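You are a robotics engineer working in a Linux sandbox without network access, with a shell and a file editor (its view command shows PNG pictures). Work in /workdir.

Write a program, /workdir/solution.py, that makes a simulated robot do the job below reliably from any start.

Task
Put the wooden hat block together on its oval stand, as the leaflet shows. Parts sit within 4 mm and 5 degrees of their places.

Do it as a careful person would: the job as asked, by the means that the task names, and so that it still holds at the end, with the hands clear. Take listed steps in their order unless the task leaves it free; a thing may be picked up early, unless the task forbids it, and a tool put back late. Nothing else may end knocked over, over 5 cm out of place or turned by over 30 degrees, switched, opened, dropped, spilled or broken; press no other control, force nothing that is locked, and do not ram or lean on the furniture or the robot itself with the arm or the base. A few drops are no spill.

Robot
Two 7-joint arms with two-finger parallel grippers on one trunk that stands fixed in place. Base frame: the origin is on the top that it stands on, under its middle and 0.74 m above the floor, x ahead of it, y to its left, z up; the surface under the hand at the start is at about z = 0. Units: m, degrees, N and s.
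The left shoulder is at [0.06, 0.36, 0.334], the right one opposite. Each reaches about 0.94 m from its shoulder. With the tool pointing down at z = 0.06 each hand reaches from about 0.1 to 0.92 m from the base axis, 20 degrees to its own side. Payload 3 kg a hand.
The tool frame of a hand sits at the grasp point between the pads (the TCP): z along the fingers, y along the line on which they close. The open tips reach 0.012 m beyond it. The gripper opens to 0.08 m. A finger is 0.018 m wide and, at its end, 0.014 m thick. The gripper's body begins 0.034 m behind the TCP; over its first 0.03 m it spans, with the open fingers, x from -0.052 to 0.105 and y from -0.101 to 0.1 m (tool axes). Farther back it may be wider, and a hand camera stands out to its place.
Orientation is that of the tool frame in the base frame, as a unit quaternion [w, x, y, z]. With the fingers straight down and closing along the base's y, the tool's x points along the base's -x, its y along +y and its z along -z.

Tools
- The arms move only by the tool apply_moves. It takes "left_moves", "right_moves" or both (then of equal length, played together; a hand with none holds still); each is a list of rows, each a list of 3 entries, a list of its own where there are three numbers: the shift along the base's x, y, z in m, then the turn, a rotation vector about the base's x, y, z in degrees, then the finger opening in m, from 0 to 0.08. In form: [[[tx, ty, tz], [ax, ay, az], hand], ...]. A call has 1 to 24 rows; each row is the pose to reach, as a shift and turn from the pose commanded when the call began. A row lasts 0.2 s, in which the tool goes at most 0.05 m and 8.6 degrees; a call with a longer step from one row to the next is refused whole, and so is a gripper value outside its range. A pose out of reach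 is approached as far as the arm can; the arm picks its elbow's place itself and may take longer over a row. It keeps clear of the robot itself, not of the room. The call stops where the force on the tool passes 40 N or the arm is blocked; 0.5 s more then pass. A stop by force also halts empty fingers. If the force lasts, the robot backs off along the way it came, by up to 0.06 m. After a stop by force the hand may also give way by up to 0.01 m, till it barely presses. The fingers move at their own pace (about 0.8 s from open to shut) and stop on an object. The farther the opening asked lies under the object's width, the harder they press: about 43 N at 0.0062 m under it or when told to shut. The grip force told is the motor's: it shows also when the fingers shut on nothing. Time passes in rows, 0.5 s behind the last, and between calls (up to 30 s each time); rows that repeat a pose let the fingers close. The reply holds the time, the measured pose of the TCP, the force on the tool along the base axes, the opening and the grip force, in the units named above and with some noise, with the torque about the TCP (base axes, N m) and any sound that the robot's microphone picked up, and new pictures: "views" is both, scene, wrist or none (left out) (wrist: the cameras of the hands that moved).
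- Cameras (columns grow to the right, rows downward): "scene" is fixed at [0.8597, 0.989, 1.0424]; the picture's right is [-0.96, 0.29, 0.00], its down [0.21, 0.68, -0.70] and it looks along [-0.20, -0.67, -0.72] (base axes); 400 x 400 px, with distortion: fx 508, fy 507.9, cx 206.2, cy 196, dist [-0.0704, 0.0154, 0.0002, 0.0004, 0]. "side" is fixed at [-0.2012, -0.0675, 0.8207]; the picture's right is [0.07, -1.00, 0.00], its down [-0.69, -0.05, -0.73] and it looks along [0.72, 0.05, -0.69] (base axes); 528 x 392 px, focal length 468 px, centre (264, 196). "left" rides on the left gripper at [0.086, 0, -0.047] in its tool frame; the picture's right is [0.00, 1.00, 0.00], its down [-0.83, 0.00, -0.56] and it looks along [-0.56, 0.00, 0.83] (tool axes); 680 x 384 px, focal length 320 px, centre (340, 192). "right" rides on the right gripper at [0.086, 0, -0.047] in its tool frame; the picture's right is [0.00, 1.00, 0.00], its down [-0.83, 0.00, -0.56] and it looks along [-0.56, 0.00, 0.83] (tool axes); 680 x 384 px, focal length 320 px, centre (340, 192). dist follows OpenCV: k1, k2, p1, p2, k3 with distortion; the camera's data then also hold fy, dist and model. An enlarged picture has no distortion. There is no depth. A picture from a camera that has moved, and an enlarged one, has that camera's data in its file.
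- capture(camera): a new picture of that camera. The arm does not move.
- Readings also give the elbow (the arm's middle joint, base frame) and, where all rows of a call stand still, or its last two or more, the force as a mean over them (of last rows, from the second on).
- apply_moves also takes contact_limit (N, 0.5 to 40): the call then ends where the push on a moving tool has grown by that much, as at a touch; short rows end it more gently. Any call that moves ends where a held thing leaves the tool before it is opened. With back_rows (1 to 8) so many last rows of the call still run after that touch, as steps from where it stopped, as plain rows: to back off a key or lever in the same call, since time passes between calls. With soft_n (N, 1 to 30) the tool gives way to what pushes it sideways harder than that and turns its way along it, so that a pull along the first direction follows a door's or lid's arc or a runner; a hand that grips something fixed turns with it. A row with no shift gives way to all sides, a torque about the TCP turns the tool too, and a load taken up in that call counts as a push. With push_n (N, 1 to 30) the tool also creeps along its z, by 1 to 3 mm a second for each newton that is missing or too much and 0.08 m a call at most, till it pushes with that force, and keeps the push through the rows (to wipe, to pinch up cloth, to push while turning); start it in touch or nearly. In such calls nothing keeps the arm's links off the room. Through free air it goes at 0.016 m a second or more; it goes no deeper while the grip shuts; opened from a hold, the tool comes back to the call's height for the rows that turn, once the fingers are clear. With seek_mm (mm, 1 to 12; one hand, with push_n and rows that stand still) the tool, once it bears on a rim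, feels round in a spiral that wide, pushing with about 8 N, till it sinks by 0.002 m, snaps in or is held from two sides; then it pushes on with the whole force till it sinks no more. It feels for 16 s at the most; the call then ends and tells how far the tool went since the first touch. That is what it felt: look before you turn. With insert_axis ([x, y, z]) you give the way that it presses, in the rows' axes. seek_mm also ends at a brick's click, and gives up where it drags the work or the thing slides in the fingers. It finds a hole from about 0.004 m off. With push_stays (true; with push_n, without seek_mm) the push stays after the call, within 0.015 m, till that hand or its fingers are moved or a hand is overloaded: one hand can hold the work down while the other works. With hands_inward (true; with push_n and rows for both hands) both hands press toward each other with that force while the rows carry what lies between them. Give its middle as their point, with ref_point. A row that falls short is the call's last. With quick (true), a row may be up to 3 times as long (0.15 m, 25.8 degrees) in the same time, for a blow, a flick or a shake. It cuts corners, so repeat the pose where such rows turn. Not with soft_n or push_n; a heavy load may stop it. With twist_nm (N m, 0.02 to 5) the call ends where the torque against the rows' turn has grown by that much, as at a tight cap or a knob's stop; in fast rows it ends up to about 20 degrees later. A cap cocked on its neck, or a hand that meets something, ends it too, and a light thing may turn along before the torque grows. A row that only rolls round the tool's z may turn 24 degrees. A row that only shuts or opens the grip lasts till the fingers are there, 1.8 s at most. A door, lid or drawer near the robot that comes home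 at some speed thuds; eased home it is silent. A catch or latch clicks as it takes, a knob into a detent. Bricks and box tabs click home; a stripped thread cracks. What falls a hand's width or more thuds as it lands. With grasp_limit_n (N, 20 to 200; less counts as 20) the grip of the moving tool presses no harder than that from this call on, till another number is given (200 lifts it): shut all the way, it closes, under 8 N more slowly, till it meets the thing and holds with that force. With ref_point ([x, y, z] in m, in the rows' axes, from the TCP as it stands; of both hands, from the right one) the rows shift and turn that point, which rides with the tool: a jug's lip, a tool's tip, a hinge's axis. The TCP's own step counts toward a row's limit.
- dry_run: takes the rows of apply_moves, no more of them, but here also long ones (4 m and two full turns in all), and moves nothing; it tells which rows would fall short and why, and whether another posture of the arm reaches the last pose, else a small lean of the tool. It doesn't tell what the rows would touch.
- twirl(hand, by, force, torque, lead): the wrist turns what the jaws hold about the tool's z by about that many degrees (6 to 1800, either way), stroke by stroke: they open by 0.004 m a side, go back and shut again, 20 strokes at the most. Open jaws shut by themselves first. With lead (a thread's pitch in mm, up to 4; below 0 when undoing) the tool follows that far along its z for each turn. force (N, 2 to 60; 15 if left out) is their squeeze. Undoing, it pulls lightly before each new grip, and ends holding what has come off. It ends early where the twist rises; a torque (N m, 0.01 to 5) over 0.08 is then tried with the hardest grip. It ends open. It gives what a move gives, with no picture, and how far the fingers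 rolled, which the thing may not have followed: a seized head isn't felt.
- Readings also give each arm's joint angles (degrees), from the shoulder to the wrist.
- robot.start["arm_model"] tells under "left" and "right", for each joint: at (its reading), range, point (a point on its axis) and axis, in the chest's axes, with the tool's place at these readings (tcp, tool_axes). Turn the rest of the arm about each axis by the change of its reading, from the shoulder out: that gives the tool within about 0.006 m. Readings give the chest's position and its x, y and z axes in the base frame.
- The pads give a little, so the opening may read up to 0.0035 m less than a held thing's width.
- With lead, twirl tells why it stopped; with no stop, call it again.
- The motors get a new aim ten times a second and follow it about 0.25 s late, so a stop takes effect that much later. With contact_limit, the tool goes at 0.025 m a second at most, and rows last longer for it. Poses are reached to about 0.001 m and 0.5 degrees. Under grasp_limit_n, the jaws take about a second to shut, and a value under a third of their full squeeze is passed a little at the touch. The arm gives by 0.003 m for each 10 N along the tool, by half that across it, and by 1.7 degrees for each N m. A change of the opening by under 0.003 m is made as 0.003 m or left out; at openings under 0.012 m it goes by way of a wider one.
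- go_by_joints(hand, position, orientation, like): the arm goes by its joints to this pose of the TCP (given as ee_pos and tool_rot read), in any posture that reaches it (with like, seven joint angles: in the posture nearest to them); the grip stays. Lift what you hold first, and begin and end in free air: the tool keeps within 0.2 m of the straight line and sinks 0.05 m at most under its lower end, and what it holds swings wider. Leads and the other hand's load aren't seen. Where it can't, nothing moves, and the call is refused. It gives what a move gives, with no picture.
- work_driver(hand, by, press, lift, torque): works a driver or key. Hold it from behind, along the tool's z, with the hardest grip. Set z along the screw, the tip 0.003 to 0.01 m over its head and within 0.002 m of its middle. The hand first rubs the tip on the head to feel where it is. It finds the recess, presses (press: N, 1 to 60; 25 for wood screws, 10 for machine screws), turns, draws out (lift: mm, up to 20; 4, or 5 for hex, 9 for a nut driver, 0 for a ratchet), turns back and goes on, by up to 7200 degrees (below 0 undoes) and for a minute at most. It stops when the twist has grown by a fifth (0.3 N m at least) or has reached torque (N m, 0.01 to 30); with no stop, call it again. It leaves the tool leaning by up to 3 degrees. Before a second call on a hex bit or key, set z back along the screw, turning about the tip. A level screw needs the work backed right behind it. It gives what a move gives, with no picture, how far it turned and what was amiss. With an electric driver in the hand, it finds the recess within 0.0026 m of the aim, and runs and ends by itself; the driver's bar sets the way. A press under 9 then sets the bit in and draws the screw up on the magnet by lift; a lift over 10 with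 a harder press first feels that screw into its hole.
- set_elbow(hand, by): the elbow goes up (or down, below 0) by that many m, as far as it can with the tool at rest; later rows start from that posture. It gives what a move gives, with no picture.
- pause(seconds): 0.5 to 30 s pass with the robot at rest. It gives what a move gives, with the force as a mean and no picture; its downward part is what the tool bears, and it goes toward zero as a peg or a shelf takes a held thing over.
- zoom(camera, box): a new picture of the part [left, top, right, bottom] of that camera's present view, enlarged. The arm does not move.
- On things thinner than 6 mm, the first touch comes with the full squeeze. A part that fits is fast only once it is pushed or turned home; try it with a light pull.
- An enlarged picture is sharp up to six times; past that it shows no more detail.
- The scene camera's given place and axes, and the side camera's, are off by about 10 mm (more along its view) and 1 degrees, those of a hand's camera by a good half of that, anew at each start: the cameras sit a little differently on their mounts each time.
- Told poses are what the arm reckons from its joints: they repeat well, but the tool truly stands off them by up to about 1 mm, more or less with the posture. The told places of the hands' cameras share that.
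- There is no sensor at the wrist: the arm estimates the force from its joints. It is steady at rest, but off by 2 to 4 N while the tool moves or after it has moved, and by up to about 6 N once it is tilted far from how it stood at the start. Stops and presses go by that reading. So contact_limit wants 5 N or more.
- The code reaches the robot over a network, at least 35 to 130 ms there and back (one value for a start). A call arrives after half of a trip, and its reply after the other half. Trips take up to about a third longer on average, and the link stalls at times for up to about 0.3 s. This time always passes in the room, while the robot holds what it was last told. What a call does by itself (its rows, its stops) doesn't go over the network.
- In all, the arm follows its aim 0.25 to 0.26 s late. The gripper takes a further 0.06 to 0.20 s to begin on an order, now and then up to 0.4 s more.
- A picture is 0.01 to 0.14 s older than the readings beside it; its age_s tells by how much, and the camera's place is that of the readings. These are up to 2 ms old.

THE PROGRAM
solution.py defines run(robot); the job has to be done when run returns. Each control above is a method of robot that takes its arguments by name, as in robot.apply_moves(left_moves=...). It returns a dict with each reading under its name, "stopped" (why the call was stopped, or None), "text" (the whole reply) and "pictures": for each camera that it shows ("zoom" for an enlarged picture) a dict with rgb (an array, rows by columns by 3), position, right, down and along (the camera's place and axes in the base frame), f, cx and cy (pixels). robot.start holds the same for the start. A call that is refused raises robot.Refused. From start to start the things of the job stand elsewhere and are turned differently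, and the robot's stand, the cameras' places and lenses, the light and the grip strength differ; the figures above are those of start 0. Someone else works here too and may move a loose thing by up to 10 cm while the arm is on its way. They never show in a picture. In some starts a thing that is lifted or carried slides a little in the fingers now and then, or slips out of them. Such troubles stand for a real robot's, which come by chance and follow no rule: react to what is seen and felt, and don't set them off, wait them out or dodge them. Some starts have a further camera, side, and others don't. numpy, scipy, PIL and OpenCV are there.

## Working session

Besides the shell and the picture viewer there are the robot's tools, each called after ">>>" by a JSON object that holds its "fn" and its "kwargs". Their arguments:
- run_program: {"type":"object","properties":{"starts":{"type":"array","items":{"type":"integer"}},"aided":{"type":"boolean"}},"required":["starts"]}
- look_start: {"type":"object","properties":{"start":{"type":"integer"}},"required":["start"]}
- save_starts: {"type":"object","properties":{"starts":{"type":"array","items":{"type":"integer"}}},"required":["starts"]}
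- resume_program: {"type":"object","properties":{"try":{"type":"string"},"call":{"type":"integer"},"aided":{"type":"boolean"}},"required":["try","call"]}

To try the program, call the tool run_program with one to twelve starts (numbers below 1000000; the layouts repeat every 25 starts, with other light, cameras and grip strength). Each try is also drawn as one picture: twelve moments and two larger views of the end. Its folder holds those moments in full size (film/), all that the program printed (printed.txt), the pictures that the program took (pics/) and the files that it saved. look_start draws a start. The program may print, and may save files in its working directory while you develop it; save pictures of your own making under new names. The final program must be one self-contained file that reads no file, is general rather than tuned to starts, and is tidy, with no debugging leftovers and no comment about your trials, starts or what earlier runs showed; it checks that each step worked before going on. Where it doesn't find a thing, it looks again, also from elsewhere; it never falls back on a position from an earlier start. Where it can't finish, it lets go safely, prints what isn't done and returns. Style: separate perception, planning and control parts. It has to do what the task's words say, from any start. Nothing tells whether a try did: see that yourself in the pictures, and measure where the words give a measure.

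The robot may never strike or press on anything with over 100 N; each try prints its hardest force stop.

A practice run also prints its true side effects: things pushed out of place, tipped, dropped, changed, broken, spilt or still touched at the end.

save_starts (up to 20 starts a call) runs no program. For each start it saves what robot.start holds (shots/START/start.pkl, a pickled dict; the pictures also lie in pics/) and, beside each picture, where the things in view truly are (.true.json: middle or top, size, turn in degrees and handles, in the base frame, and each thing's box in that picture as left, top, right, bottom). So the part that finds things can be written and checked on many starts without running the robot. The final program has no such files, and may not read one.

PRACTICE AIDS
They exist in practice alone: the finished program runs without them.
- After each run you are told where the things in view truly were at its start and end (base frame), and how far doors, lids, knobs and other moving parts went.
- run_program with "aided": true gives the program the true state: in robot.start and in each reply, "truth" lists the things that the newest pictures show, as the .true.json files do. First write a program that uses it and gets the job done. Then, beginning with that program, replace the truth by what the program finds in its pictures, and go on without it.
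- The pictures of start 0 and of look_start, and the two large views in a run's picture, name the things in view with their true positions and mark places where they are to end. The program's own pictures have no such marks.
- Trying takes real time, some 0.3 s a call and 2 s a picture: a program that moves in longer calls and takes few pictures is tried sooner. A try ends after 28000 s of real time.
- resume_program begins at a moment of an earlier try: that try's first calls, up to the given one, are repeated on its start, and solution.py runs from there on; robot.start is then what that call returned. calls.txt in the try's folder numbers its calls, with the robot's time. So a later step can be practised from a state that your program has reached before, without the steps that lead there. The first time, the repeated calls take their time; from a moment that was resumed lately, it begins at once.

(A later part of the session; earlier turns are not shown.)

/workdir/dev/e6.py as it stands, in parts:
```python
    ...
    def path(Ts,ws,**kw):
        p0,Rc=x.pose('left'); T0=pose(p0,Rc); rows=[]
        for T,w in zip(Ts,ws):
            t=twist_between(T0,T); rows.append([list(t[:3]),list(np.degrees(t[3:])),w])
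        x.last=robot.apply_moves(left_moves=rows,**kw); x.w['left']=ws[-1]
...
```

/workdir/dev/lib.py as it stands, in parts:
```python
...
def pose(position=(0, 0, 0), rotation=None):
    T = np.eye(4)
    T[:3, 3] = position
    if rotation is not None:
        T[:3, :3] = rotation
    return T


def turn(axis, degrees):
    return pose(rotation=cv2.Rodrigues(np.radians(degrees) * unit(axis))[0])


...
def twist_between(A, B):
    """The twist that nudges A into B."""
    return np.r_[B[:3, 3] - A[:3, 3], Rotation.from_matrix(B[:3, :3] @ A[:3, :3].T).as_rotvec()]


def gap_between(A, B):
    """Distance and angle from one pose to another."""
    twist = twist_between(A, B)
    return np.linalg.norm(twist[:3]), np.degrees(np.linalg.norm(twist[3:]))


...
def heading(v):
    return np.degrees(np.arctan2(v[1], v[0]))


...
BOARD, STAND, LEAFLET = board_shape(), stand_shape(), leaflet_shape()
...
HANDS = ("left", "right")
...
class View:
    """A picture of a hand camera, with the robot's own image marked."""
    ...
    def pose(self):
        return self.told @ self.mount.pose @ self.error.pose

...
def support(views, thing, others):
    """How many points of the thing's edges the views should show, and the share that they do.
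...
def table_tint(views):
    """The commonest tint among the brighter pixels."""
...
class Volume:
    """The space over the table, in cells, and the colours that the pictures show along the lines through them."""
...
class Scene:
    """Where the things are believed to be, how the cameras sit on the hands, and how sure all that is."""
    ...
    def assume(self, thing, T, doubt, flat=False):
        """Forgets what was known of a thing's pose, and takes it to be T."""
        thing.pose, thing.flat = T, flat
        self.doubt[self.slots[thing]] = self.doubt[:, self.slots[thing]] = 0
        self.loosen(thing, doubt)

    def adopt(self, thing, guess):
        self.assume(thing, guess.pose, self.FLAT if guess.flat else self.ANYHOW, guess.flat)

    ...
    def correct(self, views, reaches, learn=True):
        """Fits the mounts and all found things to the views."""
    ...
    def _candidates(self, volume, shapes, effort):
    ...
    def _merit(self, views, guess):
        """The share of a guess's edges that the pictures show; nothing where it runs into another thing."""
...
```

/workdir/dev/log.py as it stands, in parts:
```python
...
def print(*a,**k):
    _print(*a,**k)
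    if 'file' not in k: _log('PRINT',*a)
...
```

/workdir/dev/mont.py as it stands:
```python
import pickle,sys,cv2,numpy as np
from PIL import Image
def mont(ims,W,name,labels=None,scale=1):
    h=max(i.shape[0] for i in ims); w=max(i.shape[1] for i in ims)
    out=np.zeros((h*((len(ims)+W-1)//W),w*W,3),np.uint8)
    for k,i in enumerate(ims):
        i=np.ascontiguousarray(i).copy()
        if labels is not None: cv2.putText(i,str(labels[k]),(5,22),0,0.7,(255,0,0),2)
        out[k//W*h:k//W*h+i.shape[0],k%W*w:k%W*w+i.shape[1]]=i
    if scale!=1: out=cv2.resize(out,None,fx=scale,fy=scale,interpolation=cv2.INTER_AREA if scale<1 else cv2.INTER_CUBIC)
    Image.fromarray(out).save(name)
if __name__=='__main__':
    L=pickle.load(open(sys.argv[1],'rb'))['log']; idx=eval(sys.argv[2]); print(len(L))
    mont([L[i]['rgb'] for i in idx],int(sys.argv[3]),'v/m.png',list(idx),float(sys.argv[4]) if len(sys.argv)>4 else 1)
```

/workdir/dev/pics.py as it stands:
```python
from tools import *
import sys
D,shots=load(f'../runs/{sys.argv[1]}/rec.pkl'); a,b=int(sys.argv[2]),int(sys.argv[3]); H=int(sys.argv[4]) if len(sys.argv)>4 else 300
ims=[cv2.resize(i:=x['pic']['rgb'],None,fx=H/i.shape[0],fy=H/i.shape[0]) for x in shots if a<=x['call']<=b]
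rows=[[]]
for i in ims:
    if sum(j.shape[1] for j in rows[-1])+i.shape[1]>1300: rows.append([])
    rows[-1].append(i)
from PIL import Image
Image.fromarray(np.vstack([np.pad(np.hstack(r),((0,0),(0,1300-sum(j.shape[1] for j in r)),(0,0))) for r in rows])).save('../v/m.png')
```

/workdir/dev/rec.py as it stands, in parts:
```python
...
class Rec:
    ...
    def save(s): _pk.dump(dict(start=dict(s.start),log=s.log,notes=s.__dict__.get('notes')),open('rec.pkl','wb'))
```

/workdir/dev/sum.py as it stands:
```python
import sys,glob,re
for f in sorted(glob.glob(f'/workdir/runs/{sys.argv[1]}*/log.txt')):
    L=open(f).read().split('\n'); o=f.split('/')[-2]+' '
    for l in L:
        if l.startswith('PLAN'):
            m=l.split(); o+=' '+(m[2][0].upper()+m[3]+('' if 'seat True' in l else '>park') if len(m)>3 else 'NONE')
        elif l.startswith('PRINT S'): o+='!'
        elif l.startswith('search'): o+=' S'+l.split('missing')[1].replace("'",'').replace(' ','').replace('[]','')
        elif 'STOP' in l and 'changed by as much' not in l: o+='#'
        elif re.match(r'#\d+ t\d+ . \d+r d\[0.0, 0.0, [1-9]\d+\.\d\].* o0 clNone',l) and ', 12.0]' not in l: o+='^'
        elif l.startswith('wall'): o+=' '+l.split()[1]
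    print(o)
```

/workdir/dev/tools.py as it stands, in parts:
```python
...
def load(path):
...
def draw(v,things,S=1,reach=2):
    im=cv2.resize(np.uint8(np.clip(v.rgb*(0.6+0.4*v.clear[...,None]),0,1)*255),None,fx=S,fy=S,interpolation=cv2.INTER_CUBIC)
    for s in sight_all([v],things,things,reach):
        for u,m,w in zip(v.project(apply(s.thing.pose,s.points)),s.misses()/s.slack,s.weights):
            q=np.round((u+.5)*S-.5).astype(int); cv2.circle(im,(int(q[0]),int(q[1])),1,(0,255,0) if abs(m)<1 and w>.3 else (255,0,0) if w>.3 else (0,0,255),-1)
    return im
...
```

>>> {"fn": "run_program", "kwargs": {"starts": [8,12,16,20,21,22,23,24]}}

```text
start 8: the program ran to its end; ended at 1402 s after 543 calls; force stops 0; side effects: none; picture: runs/036_start8/film.png
truly, at the start (base frame, m): oval block stand middle [0.512, 0.073, 0.03], turned 89.0 degrees; brim half middle [0.507, -0.135, 0.026], turned -91.0 degrees; brim half middle [0.502, -0.33, 0.026], turned 64.0 degrees; long crown piece middle [0.277, 0.379, 0.025], turned 84.0 degrees; long crown piece middle [0.465, 0.392, 0.063], turned 69.0 degrees; short crown piece middle [0.602, 0.261, 0.063], turned 93.0 degrees; short crown piece middle [0.634, 0.349, 0.063], turned 62.0 degrees; key piece middle [0.591, 0.46, 0.073], turned -103.0 degrees; hat board middle [0.512, 0.073, 0.006], turned 89.0 degrees
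truly, at the end (base frame, m): oval block stand middle [0.513, 0.073, 0.03], turned 88.0 degrees; brim half middle [0.511, 0.006, 0.042], turned -92.0 degrees; brim half middle [0.515, 0.14, 0.042], turned 88.0 degrees; long crown piece middle [0.564, 0.072, 0.079], turned -92.0 degrees; long crown piece middle [0.463, 0.074, 0.079], turned 88.0 degrees; short crown piece middle [0.512, 0.009, 0.079], turned -92.0 degrees; short crown piece middle [0.515, 0.137, 0.079], turned 88.0 degrees; key piece middle [0.514, 0.073, 0.089], turned -92.0 degrees; yellow scrap tray middle [0.48, -0.655, 0.013], turned 90.0 degrees
Setback: the short crown piece slipped out of the fingers
Setback: the short crown piece slipped out of the fingers
The hat block is put together.

start 12: the program ran to its end; ended at 449 s after 238 calls; force stops 0; side effects: none; picture: runs/036_start12/film.png
truly, at the start (base frame, m): oval block stand middle [0.524, 0.081, 0.03], turned 89.0 degrees; brim half middle [0.521, -0.128, 0.026], turned -91.0 degrees; brim half middle [0.564, -0.331, 0.026], turned -78.0 degrees; long crown piece middle [0.357, 0.396, 0.061], turned -133.0 degrees; long crown piece middle [0.485, 0.392, 0.063], turned -90.0 degrees; short crown piece middle [0.65, 0.281, 0.063], turned 168.0 degrees; short crown piece middle [0.618, 0.355, 0.063], turned 86.0 degrees; key piece middle [0.649, 0.484, 0.073], turned 140.0 degrees; hat board middle [0.524, 0.081, 0.006], turned 89.0 degrees
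truly, at the end (base frame, m): oval block stand middle [0.525, 0.081, 0.03], turned 89.0 degrees; brim half middle [0.524, 0.014, 0.042], turned -91.0 degrees; brim half middle [0.526, 0.148, 0.042], turned 89.0 degrees; long crown piece middle [0.475, 0.08, 0.079], turned 90.0 degrees; long crown piece middle [0.576, 0.08, 0.079], turned -91.0 degrees; short crown piece middle [0.526, 0.144, 0.079], turned 90.0 degrees; short crown piece middle [0.525, 0.017, 0.079], turned -91.0 degrees; key piece middle [0.525, 0.081, 0.089], turned 89.0 degrees; yellow scrap tray middle [0.48, -0.655, 0.013], turned 90.0 degrees
Setback: the brim half is no longer where it was
Setback: the brim half is no longer where it was
The hat block is put together.

start 16: the program ran to its end; ended at 527 s after 272 calls; force stops 0; side effects: none; picture: runs/036_start16/film.png
truly, at the start (base frame, m): oval block stand middle [0.533, 0.076, 0.03], turned 91.0 degrees; brim half middle [0.536, -0.133, 0.026], turned -89.0 degrees; brim half middle [0.538, -0.259, 0.026], turned -89.0 degrees; long crown piece middle [0.351, 0.337, 0.061], turned -177.0 degrees; long crown piece middle [0.515, 0.351, 0.063], turned 89.0 degrees; short crown piece middle [0.587, 0.313, 0.063], turned 172.0 degrees; short crown piece middle [0.672, 0.367, 0.063], turned -119.0 degrees; key piece middle [0.561, 0.588, 0.025], turned 178.0 degrees; hat board middle [0.533, 0.076, 0.006], turned 91.0 degrees; leaflet middle [0.207, -0.024, 0.133], turned 83.0 degrees
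truly, at the end (base frame, m): oval block stand middle [0.533, 0.076, 0.03], turned 91.0 degrees; brim half middle [0.535, 0.009, 0.042], turned -89.0 degrees; brim half middle [0.533, 0.143, 0.042], turned 91.0 degrees; long crown piece middle [0.483, 0.076, 0.079], turned 91.0 degrees; long crown piece middle [0.585, 0.076, 0.079], turned -89.0 degrees; short crown piece middle [0.534, 0.139, 0.079], turned 91.0 degrees; short crown piece middle [0.535, 0.011, 0.079], turned -89.0 degrees; key piece middle [0.535, 0.075, 0.089], turned 91.0 degrees; yellow scrap tray middle [0.48, -0.655, 0.013], turned 90.0 degrees
Setback: the short crown piece slipped out of the fingers
The hat block is put together.

start 20: the program ran to its end; ended at 101 s after 38 calls; force stops 0; side effects: none; picture: runs/036_start20/film.png
truly, at the start (base frame, m): oval block stand middle [0.545, -0.024, 0.03], turned 89.0 degrees; brim half middle [0.543, -0.233, 0.026], turned -91.0 degrees; brim half middle [0.508, -0.405, 0.026], turned 77.0 degrees; long crown piece middle [0.413, 0.292, 0.063], turned 75.0 degrees; long crown piece middle [0.532, 0.251, 0.063], turned 87.0 degrees; short crown piece middle [0.632, 0.165, 0.063], turned 93.0 degrees; short crown piece middle [0.637, 0.25, 0.063], turned 86.0 degrees; key piece middle [0.656, 0.335, 0.073], turned 74.0 degrees; hat board middle [0.545, -0.024, 0.006], turned 89.0 degrees
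truly, at the end (base frame, m): oval block stand middle [0.545, -0.024, 0.03], turned 89.0 degrees; brim half middle [0.543, -0.233, 0.026], turned -91.0 degrees; brim half middle [0.508, -0.405, 0.026], turned 77.0 degrees; long crown piece middle [0.413, 0.292, 0.063], turned 75.0 degrees; long crown piece middle [0.532, 0.251, 0.063], turned 87.0 degrees; short crown piece middle [0.632, 0.165, 0.063], turned 93.0 degrees; short crown piece middle [0.637, 0.25, 0.063], turned 86.0 degrees; key piece middle [0.656, 0.335, 0.073], turned 74.0 degrees
Not done: can't find the leaflet, stand, long crown piece, short crown piece, short crown piece, key piece. Not in place: brim half, brim half, long crown piece, long crown piece, short crown piece, short crown piece, key piece

start 21: the program ran to its end; ended at 466 s after 254 calls; force stops 0; side effects: none; picture: runs/036_start21/film.png
truly, at the start (base frame, m): oval block stand middle [0.544, -0.088, 0.03], turned 90.0 degrees; brim half middle [0.544, -0.296, 0.026], turned -90.0 degrees; brim half middle [0.543, -0.422, 0.026], turned -90.0 degrees; long crown piece middle [0.408, 0.215, 0.063], turned 120.0 degrees; long crown piece middle [0.529, 0.187, 0.063], turned 88.0 degrees; short crown piece middle [0.654, 0.111, 0.063], turned -173.0 degrees; short crown piece middle [0.632, 0.22, 0.063], turned 30.0 degrees; key piece middle [0.538, 0.391, 0.025], turned -3.0 degrees; hat board middle [0.544, -0.088, 0.006], turned 90.0 degrees
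truly, at the end (base frame, m): oval block stand middle [0.544, -0.088, 0.03], turned 90.0 degrees; brim half middle [0.544, -0.155, 0.042], turned -90.0 degrees; brim half middle [0.544, -0.021, 0.042], turned 90.0 degrees; long crown piece middle [0.494, -0.088, 0.079], turned 90.0 degrees; long crown piece middle [0.595, -0.089, 0.079], turned -90.0 degrees; short crown piece middle [0.545, -0.024, 0.079], turned 90.0 degrees; short crown piece middle [0.545, -0.152, 0.079], turned -90.0 degrees; key piece middle [0.545, -0.088, 0.089], turned -90.0 degrees
Setback: the brim half is no longer where it was
The hat block is put together.

start 22: the program ran to its end; ended at 456 s after 242 calls; force stops 0; side effects: none; picture: runs/036_start22/film.png
truly, at the start (base frame, m): oval block stand middle [0.481, 0.071, 0.03], turned 91.0 degrees; brim half middle [0.486, -0.138, 0.026], turned -89.0 degrees; brim half middle [0.489, -0.264, 0.026], turned -89.0 degrees; long crown piece middle [0.327, 0.36, 0.063], turned -48.0 degrees; long crown piece middle [0.46, 0.345, 0.063], turned 89.0 degrees; short crown piece middle [0.54, 0.265, 0.063], turned 92.0 degrees; short crown piece middle [0.631, 0.27, 0.063], turned -68.0 degrees; key piece middle [0.571, 0.45, 0.073], turned -43.0 degrees; hat board middle [0.481, 0.071, 0.006], turned 91.0 degrees
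truly, at the end (base frame, m): oval block stand middle [0.482, 0.071, 0.03], turned 91.0 degrees; brim half middle [0.481, 0.138, 0.042], turned 91.0 degrees; brim half middle [0.483, 0.004, 0.042], turned -89.0 degrees; long crown piece middle [0.533, 0.072, 0.079], turned -89.0 degrees; long crown piece middle [0.431, 0.069, 0.079], turned 91.0 degrees; short crown piece middle [0.481, 0.135, 0.079], turned 91.0 degrees; short crown piece middle [0.483, 0.007, 0.079], turned -89.0 degrees; key piece middle [0.482, 0.071, 0.089], turned -89.0 degrees; yellow scrap tray middle [0.43, -0.655, 0.013], turned 90.0 degrees
Setback: the brim half slipped out of the fingers
Setback: the brim half slipped out of the fingers
The hat block is put together.

start 23: the program ran to its end; ended at 564 s after 301 calls; force stops 0; side effects: none; picture: runs/036_start23/film.png
truly, at the start (base frame, m): oval block stand middle [0.519, -0.031, 0.03], turned 89.0 degrees; brim half middle [0.517, -0.24, 0.026], turned -91.0 degrees; brim half middle [0.515, -0.366, 0.026], turned -91.0 degrees; long crown piece middle [0.354, 0.28, 0.062], turned -20.0 degrees; long crown piece middle [0.508, 0.244, 0.063], turned 87.0 degrees; short crown piece middle [0.668, 0.189, 0.063], turned -144.0 degrees; short crown piece middle [0.628, 0.272, 0.063], turned -74.0 degrees; key piece middle [0.644, 0.368, 0.073], turned 24.0 degrees; hat board middle [0.519, -0.031, 0.006], turned 89.0 degrees; leaflet middle [0.191, -0.046, 0.133], turned 81.0 degrees
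truly, at the end (base frame, m): oval block stand middle [0.519, -0.032, 0.03], turned 89.0 degrees; brim half middle [0.519, -0.099, 0.042], turned -91.0 degrees; brim half middle [0.521, 0.035, 0.042], turned 89.0 degrees; long crown piece middle [0.571, -0.033, 0.079], turned -91.0 degrees; long crown piece middle [0.469, -0.031, 0.079], turned 89.0 degrees; short crown piece middle [0.519, -0.096, 0.079], turned -91.0 degrees; short crown piece middle [0.521, 0.032, 0.079], turned 89.0 degrees; key piece middle [0.52, -0.032, 0.089], turned 89.0 degrees
Setback: the brim half is no longer where it was
Setback: the brim half is no longer where it was
Setback: the key piece slipped out of the fingers
Setback: the key piece slipped out of the fingers
The hat block is put together.

start 24: the program ran to its end; ended at 543 s after 298 calls; force stops 0; side effects: none; picture: runs/036_start24/film.png
truly, at the start (base frame, m): oval block stand middle [0.474, 0.022, 0.03], turned 89.0 degrees; brim half middle [0.471, -0.187, 0.026], turned -91.0 degrees; brim half middle [0.47, -0.313, 0.026], turned -91.0 degrees; long crown piece middle [0.355, 0.301, 0.063], turned -87.0 degrees; long crown piece middle [0.443, 0.341, 0.063], turned -95.0 degrees; short crown piece middle [0.603, 0.206, 0.063], turned -20.0 degrees; short crown piece middle [0.568, 0.295, 0.063], turned 86.0 degrees; key piece middle [0.585, 0.387, 0.073], turned 31.0 degrees; hat board middle [0.474, 0.022, 0.006], turned 89.0 degrees
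truly, at the end (base frame, m): oval block stand middle [0.474, 0.022, 0.03], turned 89.0 degrees; brim half middle [0.474, -0.045, 0.042], turned -90.0 degrees; brim half middle [0.474, 0.089, 0.042], turned 90.0 degrees; long crown piece middle [0.423, 0.022, 0.079], turned 90.0 degrees; long crown piece middle [0.524, 0.021, 0.079], turned -90.0 degrees; short crown piece middle [0.474, 0.086, 0.079], turned 89.0 degrees; short crown piece middle [0.474, -0.042, 0.079], turned -90.0 degrees; key piece middle [0.474, 0.021, 0.089], turned 89.0 degrees
Setback: the brim half is no longer where it was
Setback: the brim half is no longer where it was
Setback: the brim half is no longer where it was
Setback: the brim half is no longer where it was
The hat block is put together.
```

```bash
cd /workdir/dev; export OMP_NUM_THREADS=1 OPENBLAS_NUM_THREADS=1; cp -r ../src src_036; python sum.py 036; grep -v swing ../runs/036_start20/log.txt | cut -c1-200; python pics.py 036_start20 0 20 240
```

```text
036_start12  S Lbr! S Lbr Rbr Llo Llo Lsh Lsh! S Lsh Lke 587s
036_start16  S Lbr Rbr# Rlo# Llo^ Lsh Lsh#! S Rsh>park# Lsh Lke>park Lke 694s
036_start20  S[le,st,lo,sh,sh,ke] S[le,st,lo,sh,sh,ke] 396s
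036_start21  S Rbr# Rbr# Rlo# Llo Lsh! S Rsh# Lsh^ Lke>park Lke 628s
036_start22  S Lbr#! S Rbr# Rbr#! S Rbr# Llo Rlo# Lsh Lsh Lke 596s
036_start23  S Rbr# Rbr! S Rbr Llo Llo Lsh!^ S[br] S[br] S Lsh^ Lke#! S Lke#! S Lke 731s
036_start24  S Rbr# Rbr!^ S!^ S[br] S!^ S[br] S# Llo Llo Lsh Lke>park Lsh! S Lsh Rke# 757s
036_start8  S Lbr Rbr## Llo NONE S NONE S NONE S NONE S NONE S NONE S NONE S NONE S NONE S NONE S NONE S NONE S NONE S NONE S NONE#^ S Rlo# Lsh#! S Lsh#! S Lsh Lsh Lke 2042s
search 8v 139s missing ['le', 'st', 'lo', 'sh', 'sh', 'ke']
  track 16v 1.1s bo 2360 85% 0.4 0.0|br 1621 73% 0.1 0.1|br 1194 85% 0.1 0.1|lo 695 73% 0.7 0.0|
search 16v 176s missing ['le', 'st', 'lo', 'sh', 'sh', 'ke']
PRINT Not done: can't find the leaflet, stand, long crown piece, short crown piece, short crown piece, key piece. Not in place: brim half, brim half, long crown piece, long crown piece, short crown pi
wall 396s calls 38
```

View /workdir/v/m.png

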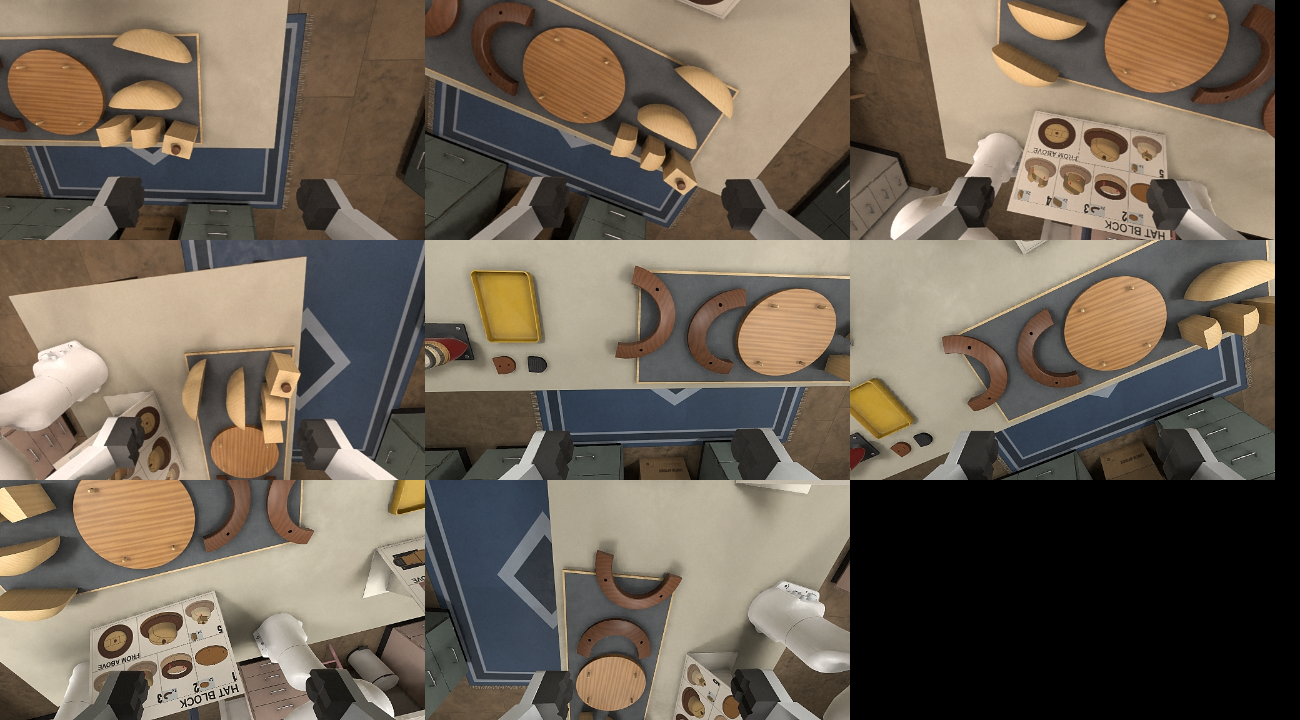

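```bash
cd /workdir; cat src/c_perception.py
```

```text
# ======================================================================================
# Perception: the models' edges are fitted to the pictures, along with the cameras' mounts
# ======================================================================================

def spread(shift, tilt, rise=None, spin=None):
    """The covariance of a pose that is unsure by so many metres and degrees."""
    return np.diag(np.r_[shift, shift, shift if rise is None else rise,
                         np.radians([tilt, tilt, tilt if spin is None else spin])] ** 2)


@dataclass(eq=False)
class Estimate:
    """A pose that pictures can correct: of a thing, or the error of a camera. None while it is unknown."""
    shape: Shape = None
    pose: np.ndarray = None
    flat: bool = False


class View:
    """A picture of a hand camera, with the robot's own image marked."""

    def __init__(self, picture, mount, robot_clouds):
        self.f, self.centre = picture["f"], np.array([picture["cx"], picture["cy"]]) - 0.5
        axes = Rotation.from_matrix(np.c_[picture["right"], picture["down"], picture["along"]])
        self.told = pose(picture["position"], axes.as_matrix())
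        self.mount, self.error = mount, Estimate(pose=np.eye(4))
        self.rgb = cv2.GaussianBlur(np.float32(picture["rgb"]) / 255, (0, 0), 0.7)
        self.levels = {0.5: cv2.cvtColor(self.rgb, cv2.COLOR_RGB2Lab) * np.float32([1, 1.3, 1.3])}
        self.size = np.array(self.rgb.shape[1::-1])
        self.clear = np.zeros(self.rgb.shape[:2], np.float32)
        self.clear[3:-3, 3:-3] = 1
        for cloud in robot_clouds:
            local = apply(inverse(self.pose), cloud)
            local = local[local[:, 2] > 0.04]
            if len(local) > 2:
                outline = cv2.convexHull(np.int32(self.pixels(local)))
                cv2.fillConvexPoly(self.clear, outline, 0)
                cv2.polylines(self.clear, [outline], True, 0, int(min(0.008 * self.f / local[:, 2].mean(), 200)) + 1)

    @property
    def pose(self):
        return self.told @ self.mount.pose @ self.error.pose

    def blurred(self, pace):
        """The picture in Lab colours, smooth enough to be sampled every so many pixels."""
        if pace not in self.levels:
            self.levels[pace] = cv2.GaussianBlur(self.levels[0.5], (0, 0), 1.4 * np.sqrt(pace ** 2 - 0.25))
        return self.levels[pace]

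    def pixels(self, local):
        return local[..., :2] / np.maximum(local[..., 2:], 1e-3) * self.f + self.centre

    def project(self, points):
        return self.pixels(apply(inverse(self.pose), points))

    @staticmethod
    def sample(image, pixels, how=cv2.INTER_LINEAR):
        grid = np.float32(pixels).reshape(len(pixels), -1, 2)
        return cv2.remap(image, grid, None, how).reshape(pixels.shape[:-1] + image.shape[2:])

    def shows(self, pixels):
        return self.sample(self.clear, pixels, cv2.INTER_NEAREST) > 0


@dataclass
class Sighting:
    """Points on a thing's edges, and where the nearest edges of one picture lie."""
    view: View
    thing: Estimate
    points: np.ndarray
    across: np.ndarray
    found: np.ndarray
    weights: np.ndarray
    reach: float
    slack: np.ndarray

    def misses(self):
        return ((self.view.project(apply(self.thing.pose, self.points)) - self.found) * self.across).sum(1)

    def rates(self):
        """How the misses change as the thing, the camera's mount or this one view is nudged."""
        camera, world = self.view.pose, apply(self.thing.pose, self.points)
        local = apply(inverse(camera), world)
        rate = np.c_[self.across, -(self.across * local[:, :2]).sum(1) / local[:, 2]] * self.view.f / local[:, 2:]
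        by_camera = -np.c_[rate, np.cross(local, rate)]
        rate = rate @ camera[:3, :3].T
        return {self.thing: np.c_[rate, np.cross(world - self.thing.pose[:3, 3], rate)],
                self.view.mount: by_camera, self.view.error: by_camera}

    def hits(self):
        return self.weights * np.exp(-0.5 * (self.misses() / self.slack) ** 2)


def edge_points(view, thing, others):
    """Points along the outline and the creases that the view should show, with the edges' directions."""
    shape, eye = thing.shape, view.pose[:3, 3]
    facing = (shape.normals * unit(apply(inverse(thing.pose), eye) - shape.ends.mean(1))[:, None]).sum(2)
    local = apply(inverse(view.pose) @ thing.pose, shape.ends)
    drawn = (facing.prod(1) < 0) | (shape.sharp & (facing.min(1) > 0.12))
    drawn &= local[..., 2].min(1) > 0.025
    ends, runs = shape.ends[drawn], np.diff(view.pixels(local[drawn]), axis=1)[:, 0]
    lengths = np.linalg.norm(runs, axis=1)
    stations = np.arange(2, lengths.sum(), 4 + view.f / 500)
    if not len(stations):
        return np.empty((0, 3)), np.empty((0, 2))
    edge = np.searchsorted(np.cumsum(lengths), stations)
    back = ((np.cumsum(lengths)[edge] - stations) / lengths[edge])[:, None]
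    points = ends[edge, 0] * back + ends[edge, 1] * (1 - back)
    world = apply(thing.pose, points)
    seen = np.flatnonzero(view.shows(view.project(world)))
    for blocker in {thing, *others}:
        into = inverse(blocker.pose)
        seen = seen[~blocker.shape.hides(apply(into, eye), apply(into, world[seen]), -0.0006)]
    return points[seen], unit(runs[edge[seen]])


def sight(view, thing, others, reach):
    """Looks for the thing's edges within about so many millimetres of where they should be."""
    points, along = edge_points(view, thing, others)
    if len(points) < 3:
        return None
    local = apply(inverse(view.pose) @ thing.pose, points)
    pixels, across, per_mm = view.pixels(local), along[:, ::-1] * [1, -1], 0.001 * view.f / local[:, 2]
    reach = np.clip(reach * np.median(per_mm), 2.5, 45)
    pace = 2 ** (max(round(2 * np.log2(reach / 7)), -2) / 2)
    offsets = np.arange(-reach - 3 * pace, reach + 3.1 * pace, pace)
    line = pixels[:, None] + offsets[:, None] * across[:, None]
    image = view.blurred(pace)
    profile = sum(view.sample(image, line + k * along[:, None], cv2.INTER_CUBIC) for k in (-2, -1, 0, 1, 2)) / 5
    slope = np.linalg.norm(profile[:, 2:] - profile[:, :-2], axis=2) * view.shows(line[:, 1:-1])
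    before, at, after, offsets = slope[:, :-2], slope[:, 1:-1], slope[:, 2:], offsets[2:-2]
    merit = np.minimum(at, 24 * pace) * (at >= before) * (at > after) * (before * after > 0)
    merit = merit * np.exp(-0.5 * (offsets / (0.7 * reach)) ** 2)
    best = np.arange(len(points)), merit.argmax(1)
    vertex = 0.5 * (before[best] - after[best]) / np.minimum(before[best] - 2 * at[best] + after[best], -1e-6)
    found = pixels + (offsets[best[1]] + pace * np.clip(vertex, -0.5, 0.5))[:, None] * across
    weights = np.clip((at[best] - 1.2) / 4, 0, 1) * (merit[best] > 0)
    return Sighting(view, thing, points, across, found, weights, reach, np.hypot(1, 0.55 * per_mm))


def sight_all(views, things, others, reach):
    return [s for view in views for thing in things if (s := sight(view, thing, others, reach))]


def adjust(estimates, information, views, things, others, reaches):
    """Moves the estimates till the things' edges lie on those of the pictures; returns what is then known."""
    priors = [estimate.pose for estimate in estimates]
    slots = {estimate: 6 * i + np.arange(6) for i, estimate in enumerate(estimates)}
    for reach in reaches:
        sightings = sight_all(views, things, others, reach)
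        for _ in range(2):
            known = information.copy()
            pull = information @ np.concatenate([twist_between(p, e.pose) for p, e in zip(priors, estimates)])
            for s in sightings:
                misses, rates = s.misses(), {e: rate for e, rate in s.rates().items() if e in slots}
                where, J = np.concatenate([slots[e] for e in rates]), np.hstack(list(rates.values()))
                blur = np.maximum(s.reach / 2.5, 0.9 * s.slack)
                weights = s.weights / (1 + (misses / blur) ** 2) ** 2 / np.maximum(blur, 1.2 * s.slack) ** 2
                known[np.ix_(where, where)] += J.T @ (J * weights[:, None])
                pull[where] += J.T @ (weights * misses)
            for estimate, twist in zip(estimates, np.linalg.solve(known, -pull).reshape(-1, 6)):
                estimate.pose = nudged(estimate.pose, twist)
    return known


def support(views, thing, others):
    """How many points of the thing's edges the views should show, and the share that they do.

    Where it touches other parts, their edges would show as well, so its remaining edges have to bear it out.
    """
    sightings = sight_all(views, [thing], others, 2)
    if not sightings:
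        return 0, 0.0
    hits = np.concatenate([s.hits() for s in sightings])
    points = apply(thing.pose, np.vstack([s.points for s in sightings]))
    own = np.ones(len(hits), bool)
    for part in others:
        if part is not thing and part.shape in LEAFLET_ORDER:
            own &= part.shape.distance(apply(inverse(part.pose), points)) > 0.004
    return len(hits), min(hits.mean(), (hits[own].sum() + 3) / (own.sum() + 3) + 0.1)
```

```bash
cd /workdir/dev; export OMP_NUM_THREADS=1 OPENBLAS_NUM_THREADS=1; cat > t16.py <<'E'
from tools import *
import sys
from PIL import Image
D,shots=load(f'../runs/{sys.argv[1]}/rec.pkl'); sc=Scene(); views=[View(x['pic'],sc.mounts[x['cam']],x['clouds']) for x in shots[:8]]
for h in HANDS: print(h,table_tint([v for v in views if v.mount is sc.mounts[h]]))
vol=Volume(views); ims=[]
g=sc._candidates(vol,[BOARD],sc.EFFORTS[0]); print([(x.pose[:3,3],round(heading(x.pose[:3,0]),1),round(sc._merit(views,x),2)) for x in g])
sc.adopt(sc.board,max(g,key=lambda x:sc._merit(views,x))); sc.correct(views,sc.COARSE,learn=False)
print(sc.board.pose[:3,3],support(views,sc.board,[sc.board]),[twist_between(np.eye(4),m.pose)*[1e3,1e3,1e3,57,57,57] for m in sc.mounts.values()])
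vol=Volume(views)
for i in (0,2,3,4,5,6):
    m=vol.masks[i]; im=draw(views[i],[sc.board])//2; im[m['pale']]+=np.uint8([120,120,0]); im[m['dark']]+=np.uint8([120,0,0]); im[m['table']]+=np.uint8([0,60,120]); ims.append(cv2.resize(im,None,fx=.62,fy=.62))
Image.fromarray(np.vstack([np.hstack(ims[:3]),np.hstack(ims[3:])])).save('../v/m.png')
ij=np.argwhere(vol.table_top)*vol.CELL+vol.LOW[:2]; print(ij.min(0),ij.max(0))
E
python t16.py 036_start20
```

```text
left [0.213 0.111]
right [0.146 0.047]
[(array([ 0.544, -0.02 , -0.   ]), np.float64(90.5), np.float64(0.41)), (array([ 0.544, -0.083, -0.   ]), np.float64(90.6), np.float64(0.33)), (array([ 0.585, -0.021, -0.   ]), np.float64(93.9), np.float64(0.19)), (array([ 0.543,  0.038, -0.   ]), np.float64(90.6), np.float64(0.33))]
[ 0.547 -0.023 -0.   ] (1275, np.float64(0.7811632215907099)) [array([-13.643,   1.795,  17.015,   0.128,   0.96 ,   0.238]), array([-4.94 , -2.805, -2.607, -0.648, -0.568,  1.061])]
[-0.1 -0.9] [0.716 0.6  ]
```

View /workdir/v/m.png

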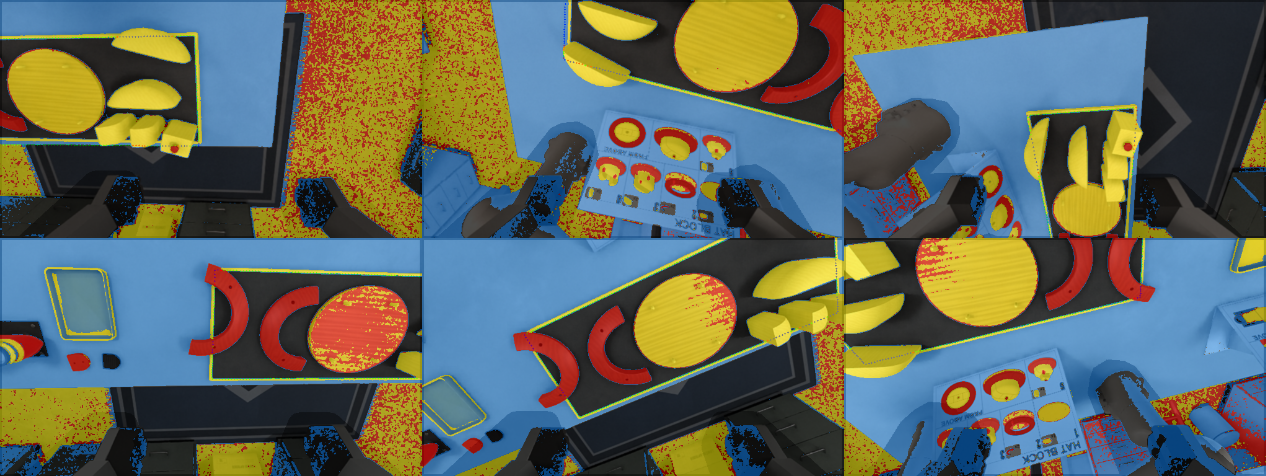

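```bash
cd /workdir/dev; export OMP_NUM_THREADS=1 OPENBLAS_NUM_THREADS=1; ls ../runs | tr '\n' ' '; du -sh ../runs; df -h /workdir | tail -1; cat > mk8.py <<'E'
from tools import *
import os,re
os.makedirs('c8',exist_ok=True)
for f in sorted(glob.glob('../runs/*/rec.pkl'),reverse=True):
    run=f.split('/')[-2]; s=run.split('start')[1]
    if os.path.exists(f'c8/{s}.pkl') or int(run[:3])<16 or 22<int(run[:3])<35: continue
    D,shots=load(f)
    if len(shots)<8 or shots[7]['call']>22 or not D.get('notes'): continue
    pickle.dump(([dict(cam=x['cam'],pic=x['pic'],clouds=x['clouds']) for x in shots[:8]],D['notes'][-1][3],D['notes'][0][2]),open(f'c8/{s}.pkl','wb')); print(run,end=' ')
E
python mk8.py
```

```text
003_start9 004_start8 005_start9 006_start1 007_start8 008_start8 009_start8 010_start8 011_start0 011_start1 011_start10 011_start11 011_start2 011_start3 011_start4 011_start5 011_start6 011_start7 011_start8 011_start9 012_start12 012_start13 012_start15 012_start16 012_start17 012_start19 012_start21 012_start22 012_start23 012_start26 013_start2 014_start2 015_start0 015_start10 015_start3 015_start4 015_start5 015_start6 015_start7 015_start9 016_start0 016_start10 016_start11 016_start12 016_start13 016_start14 016_start15 016_start16 016_start17 016_start18 016_start4 016_start9 017_start18 018_start8 019_start10 019_start11 019_start12 019_start13 019_start14 019_start15 019_start8 019_start9 020_start12 021_start8 022_start1 022_start12 022_start8 023_start8 024_start8 025_start8 026_start12 027_start12 028_start12 029_start12 030_start12 031_start12 032_start12 033_start12 034_start8 035_start1 035_start12 035_start16 035_start18 035_start19 035_start8 036_start12 036_start16 036_start20 036_start21 036_start22 036_start23 036_start24 036_start8 5.6G	../runs
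/dev/vda        252G  7.1G   75G   9% /
036_start8 036_start24 036_start23 036_start22 036_start21 036_start20 036_start16 036_start12 035_start19 035_start18 035_start1 019_start9 019_start15 019_start14 019_start13 019_start11 019_start10 016_start4 016_start17 016_start0 
```

```bash
cd /workdir/dev; export OMP_NUM_THREADS=1 OPENBLAS_NUM_THREADS=1; python - <<'E'
from tools import *
for run in '014_start2 015_start3 015_start5 015_start6 015_start7 012_start26'.split():
    try:
        D,shots=load(f'../runs/{run}/rec.pkl'); n=D.get('notes'); s=run.split('start')[1]
        pickle.dump(([dict(cam=x['cam'],pic=x['pic'],clouds=x['clouds']) for x in shots[:8]],n[-1][3] if n else None,n[0][2] if n else None),open(f'c8/{s}.pkl','wb')); print(run,shots[7]['call'],bool(n))
    except Exception as e: print(run,e)
E
cat > t17.py <<'E'
from tools import *
import sys
K=[1e3,1e3,1e3,57.3,57.3,57.3]
for s in sys.argv[1:]:
    shots,mounts,poses=pickle.load(open(f'c8/{s}.pkl','rb')); sc=Scene(); views=[View(x['pic'],sc.mounts[x['cam']],x['clouds']) for x in shots]
    t=time.time()
    if hasattr(sc,'_find_board'): sc._find_board(views)
    else:
        g=sc._candidates(Volume(views),[BOARD],sc.EFFORTS[0]); sc.adopt(sc.board,max(g,key=lambda x:sc._merit(views,x))); sc.correct(views,sc.COARSE,learn=False)
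    o=f'{s:>3} {time.time()-t:.0f}s '
    for i,(h,m) in enumerate(sc.mounts.items()):
        o+=f"{h[0]} {support([v for v in views if v.mount is m],sc.board,[sc.board])[1]:.2f} "
        o+=(f"err {gap_between(m.pose,mounts[i])[0]*1e3:4.1f} {gap_between(m.pose,mounts[i])[1]:.1f} " if mounts else '')+str((twist_between(np.eye(4),m.pose)*K).round(1).tolist())+' | '
    print(o,flush=True)
E
A="0 1 2 3 4 5 6 7 8 9 10 11 12"; B="13 14 15 16 17 18 19 20 21 22 23 24 26"; python t17.py $A > o1.txt 2>&1 & python t17.py $B > o2.txt 2>&1; wait; cat o1.txt o2.txt
```

```text
014_start2 19 True
015_start3 19 True
015_start5 19 True
015_start6 19 True
015_start7 19 True
012_start26 18 False
  0 1s l 0.84 err  2.4 0.2 [0.6, 0.6, 8.2, -0.5, -0.6, -0.3] | r 0.78 err  3.8 0.4 [-1.0, -1.9, -16.8, -0.4, -0.1, -0.1] | 
  1 1s l 0.81 err  2.6 0.1 [-2.3, -9.0, 1.2, -0.1, -0.5, -0.0] | r 0.77 err  3.9 0.3 [-4.5, 0.1, 1.9, -0.2, -0.2, -0.2] | 
  2 1s l 0.76 err  4.9 0.4 [4.3, 1.5, -2.4, -1.0, 0.0, -0.1] | r 0.83 err  3.9 0.1 [-0.8, 3.1, 8.2, -0.3, -0.0, -0.8] | 
  3 1s l 0.81 err  4.3 0.2 [1.5, -2.8, -15.4, -0.5, 0.0, -0.2] | r 0.76 err  3.0 0.3 [0.3, -4.7, -17.7, -0.6, 0.5, 0.1] | 
  4 1s l 0.75 err  1.9 0.2 [4.1, 3.3, -0.8, 0.1, -0.5, 0.2] | r 0.83 err  4.7 0.4 [-1.9, -3.7, 1.5, -0.5, 0.1, 0.1] | 
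  5 1s l 0.82 err  2.3 0.2 [-3.6, -3.3, 8.4, 0.0, -0.0, 0.3] | r 0.85 err  2.9 0.3 [4.0, -2.7, -3.9, -0.1, -0.2, -0.6] | 
  6 1s l 0.83 err  3.2 0.3 [6.1, -10.4, -13.1, 0.3, 0.1, 0.4] | r 0.91 err  3.3 0.3 [-5.7, -5.6, -14.7, -0.1, 0.2, 0.4] | 
  7 1s l 0.79 err  4.2 0.4 [-0.4, -9.2, -14.7, -0.7, 0.1, -0.3] | r 0.87 err  3.5 0.2 [-3.1, -1.0, 3.6, -0.4, 0.1, 0.1] | 
  8 1s l 0.84 err  4.1 0.4 [-3.1, -8.1, -2.5, -0.6, 0.3, 0.0] | r 0.90 err  3.4 0.2 [-2.4, 1.3, -6.0, 0.1, 0.3, 0.1] | 
  9 1s l 0.81 err  2.5 0.2 [-0.2, -0.5, 1.8, 0.1, -0.3, -0.2] | r 0.88 err  3.4 0.2 [0.1, -4.9, -6.7, -0.0, -0.0, -0.3] | 
 10 1s l 0.82 err  2.4 0.2 [2.7, -5.9, -0.4, 0.4, -0.1, 0.2] | r 0.84 err  3.7 0.4 [-3.1, -0.4, -7.0, -0.6, 0.2, 0.2] | 
 11 1s l 0.81 err  3.2 0.3 [3.4, -8.8, 3.8, -0.3, 0.1, -0.0] | r 0.91 err  4.2 0.3 [2.9, -2.2, -5.8, -0.2, 0.1, 0.1] | 
 12 1s l 0.76 err  5.8 0.5 [5.5, -5.2, -7.3, -0.3, -0.1, -0.6] | r 0.84 err  4.3 0.3 [-0.7, -4.8, -17.5, -0.2, -0.1, 0.0] | 
 13 1s l 0.76 err  1.7 0.1 [-0.1, 0.7, -10.5, 0.2, -0.0, 0.3] | r 0.83 err  4.4 0.4 [2.9, -1.6, -14.2, 0.2, 0.3, -0.4] | 
 14 1s l 0.80 err  4.5 0.4 [-0.8, -7.1, 8.7, -0.6, -0.1, 0.1] | r 0.85 err  8.6 0.5 [3.9, 3.9, 0.3, 0.5, -0.3, -0.1] | 
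 15 1s l 0.72 err  2.2 0.1 [2.1, 7.8, 3.9, -0.5, 0.3, 0.1] | r 0.85 err  2.8 0.1 [1.1, 1.4, -0.4, 0.4, 0.6, -0.2] | 
 16 1s l 0.89 err  4.3 0.4 [3.5, -0.2, -7.1, -0.1, -0.4, 0.4] | r 0.94 err  2.4 0.2 [-5.2, -4.9, -14.2, 0.4, -0.4, -0.2] | 
 17 1s l 0.82 err  2.8 0.1 [1.0, -2.1, -7.7, -0.3, -0.2, -0.8] | r 0.86 err  4.1 0.3 [-3.4, -0.2, 6.5, -0.1, 0.0, -0.5] | 
 18 1s l 0.76 err  2.9 0.2 [5.4, 1.3, -8.1, -0.5, -0.2, -0.7] | r 0.75 err  2.6 0.1 [3.0, 3.5, -1.5, -0.9, 0.2, 0.5] | 
 19 1s l 0.84 err  5.8 0.6 [6.5, -4.4, -0.1, -0.3, 0.1, 0.2] | r 0.94 err  3.0 0.2 [-2.3, -3.8, -0.8, -0.4, 0.1, -0.3] | 
 20 1s l 0.72 err 12.6 0.9 [-13.6, 1.8, 17.0, 0.1, 1.0, 0.2] | r 0.83 err  1.9 0.2 [-4.9, -2.8, -2.6, -0.7, -0.6, 1.1] | 
 21 1s l 0.80 err  2.1 0.2 [3.6, 0.4, 5.2, -0.4, -0.7, -0.2] | r 0.88 err  3.9 0.4 [-3.3, 5.3, -6.9, -0.6, 0.3, 0.2] | 
 22 1s l 0.83 err  2.3 0.3 [0.3, -1.0, -9.6, -0.5, 0.3, -0.5] | r 0.96 err  3.9 0.3 [-0.7, 1.9, -6.9, 0.0, 0.3, 0.6] | 
 23 1s l 0.79 err  2.8 0.2 [-2.5, -0.5, 6.9, -0.1, 0.1, -0.3] | r 0.89 err  5.3 0.5 [1.5, -3.7, -4.0, -0.2, 0.5, -0.7] | 
 24 1s l 0.76 err  3.9 0.4 [4.6, 1.9, -9.3, -0.4, -0.0, -1.0] | r 0.90 err  3.0 0.3 [0.7, 0.2, -1.3, -0.2, 0.2, -0.4] | 
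 26 1s l 0.80 [2.3, 6.9, -13.5, -0.1, -0.3, 0.2] | r 0.78 [-4.0, 0.0, -0.3, -0.5, 0.0, -0.1] | 
```

```bash
cd /workdir/dev; export OMP_NUM_THREADS=1 OPENBLAS_NUM_THREADS=1; cat > t18.py <<'E'
from tools import *
from PIL import Image
K=[1e3,1e3,1e3,57.3,57.3,57.3]
shots,mounts,poses=pickle.load(open('c8/20.pkl','rb')); print([(twist_between(np.eye(4),m)*K).round(1) for m in mounts])
for d in [(0,0,0),(10,0,0),(-10,0,0),(0,10,0),(0,-10,0),(0,0,15),(0,0,-15)]:
    sc=Scene(); views=[View(x['pic'],sc.mounts[x['cam']],x['clouds']) for x in shots]
    sc.mounts['left'].pose=pose(np.array(d)/1e3)
    sc.assume(sc.board,pose((.545,-.024,0))@turn(Z,89),sc.FLAT,True); sc.correct(views,sc.COARSE,learn=False)
    print(d,[round(support([v],sc.board,[sc.board])[1],2) for v in views[:4]],(twist_between(np.eye(4),sc.mounts['left'].pose)*K).round(1),sc.board.pose[:2,3],heading(sc.board.pose[:3,0]).round(1))
sc=Scene(); views=[View(x['pic'],sc.mounts[x['cam']],x['clouds']) for x in shots]
sc.assume(sc.board,pose((.545,-.024,0))@turn(Z,89),sc.FLAT,True)
ims=[draw(v,[sc.board]) for v in views[:4]]
Image.fromarray(np.vstack([np.hstack(ims[:2]),np.hstack(ims[2:])])).save('../v/m.png')
E
python t18.py
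```

```text
[array([-20.6,  10.4,  10.9,   0.9,   1.4,   0.2]), array([-4.9, -0.9, -3.1, -0.4, -0.6,  1. ])]
(0, 0, 0) [np.float64(0.81), np.float64(0.66), np.float64(0.64), np.float64(0.63)] [-11.   -2.3  19.5  -0.2   0.5   0.2] [ 0.547 -0.023] 89.1
(10, 0, 0) [np.float64(0.79), np.float64(0.73), np.float64(0.64), np.float64(0.72)] [-12.2   1.9  17.3   0.1   0.8   0.2] [ 0.547 -0.023] 89.2
(-10, 0, 0) [np.float64(0.81), np.float64(0.66), np.float64(0.64), np.float64(0.63)] [-12.4  -1.6  18.7  -0.2   0.6   0.2] [ 0.547 -0.024] 89.1
(0, 10, 0) [np.float64(0.76), np.float64(0.76), np.float64(0.77), np.float64(0.81)] [-2.6  3.1 -7.1 -0.3 -0.4 -0.4] [ 0.546 -0.025] 89.4
(0, -10, 0) [np.float64(0.81), np.float64(0.66), np.float64(0.64), np.float64(0.63)] [-11.2  -5.   19.5  -0.5   0.5   0.2] [ 0.547 -0.023] 89.1
(0, 0, 15) [np.float64(0.81), np.float64(0.66), np.float64(0.64), np.float64(0.62)] [-10.2  -2.7  20.3  -0.2   0.3   0.2] [ 0.547 -0.023] 89.1
(0, 0, -15) [np.float64(0.79), np.float64(0.72), np.float64(0.64), np.float64(0.72)] [-14.8   1.8  15.8   0.1   1.1   0.3] [ 0.547 -0.023] 89.2
```

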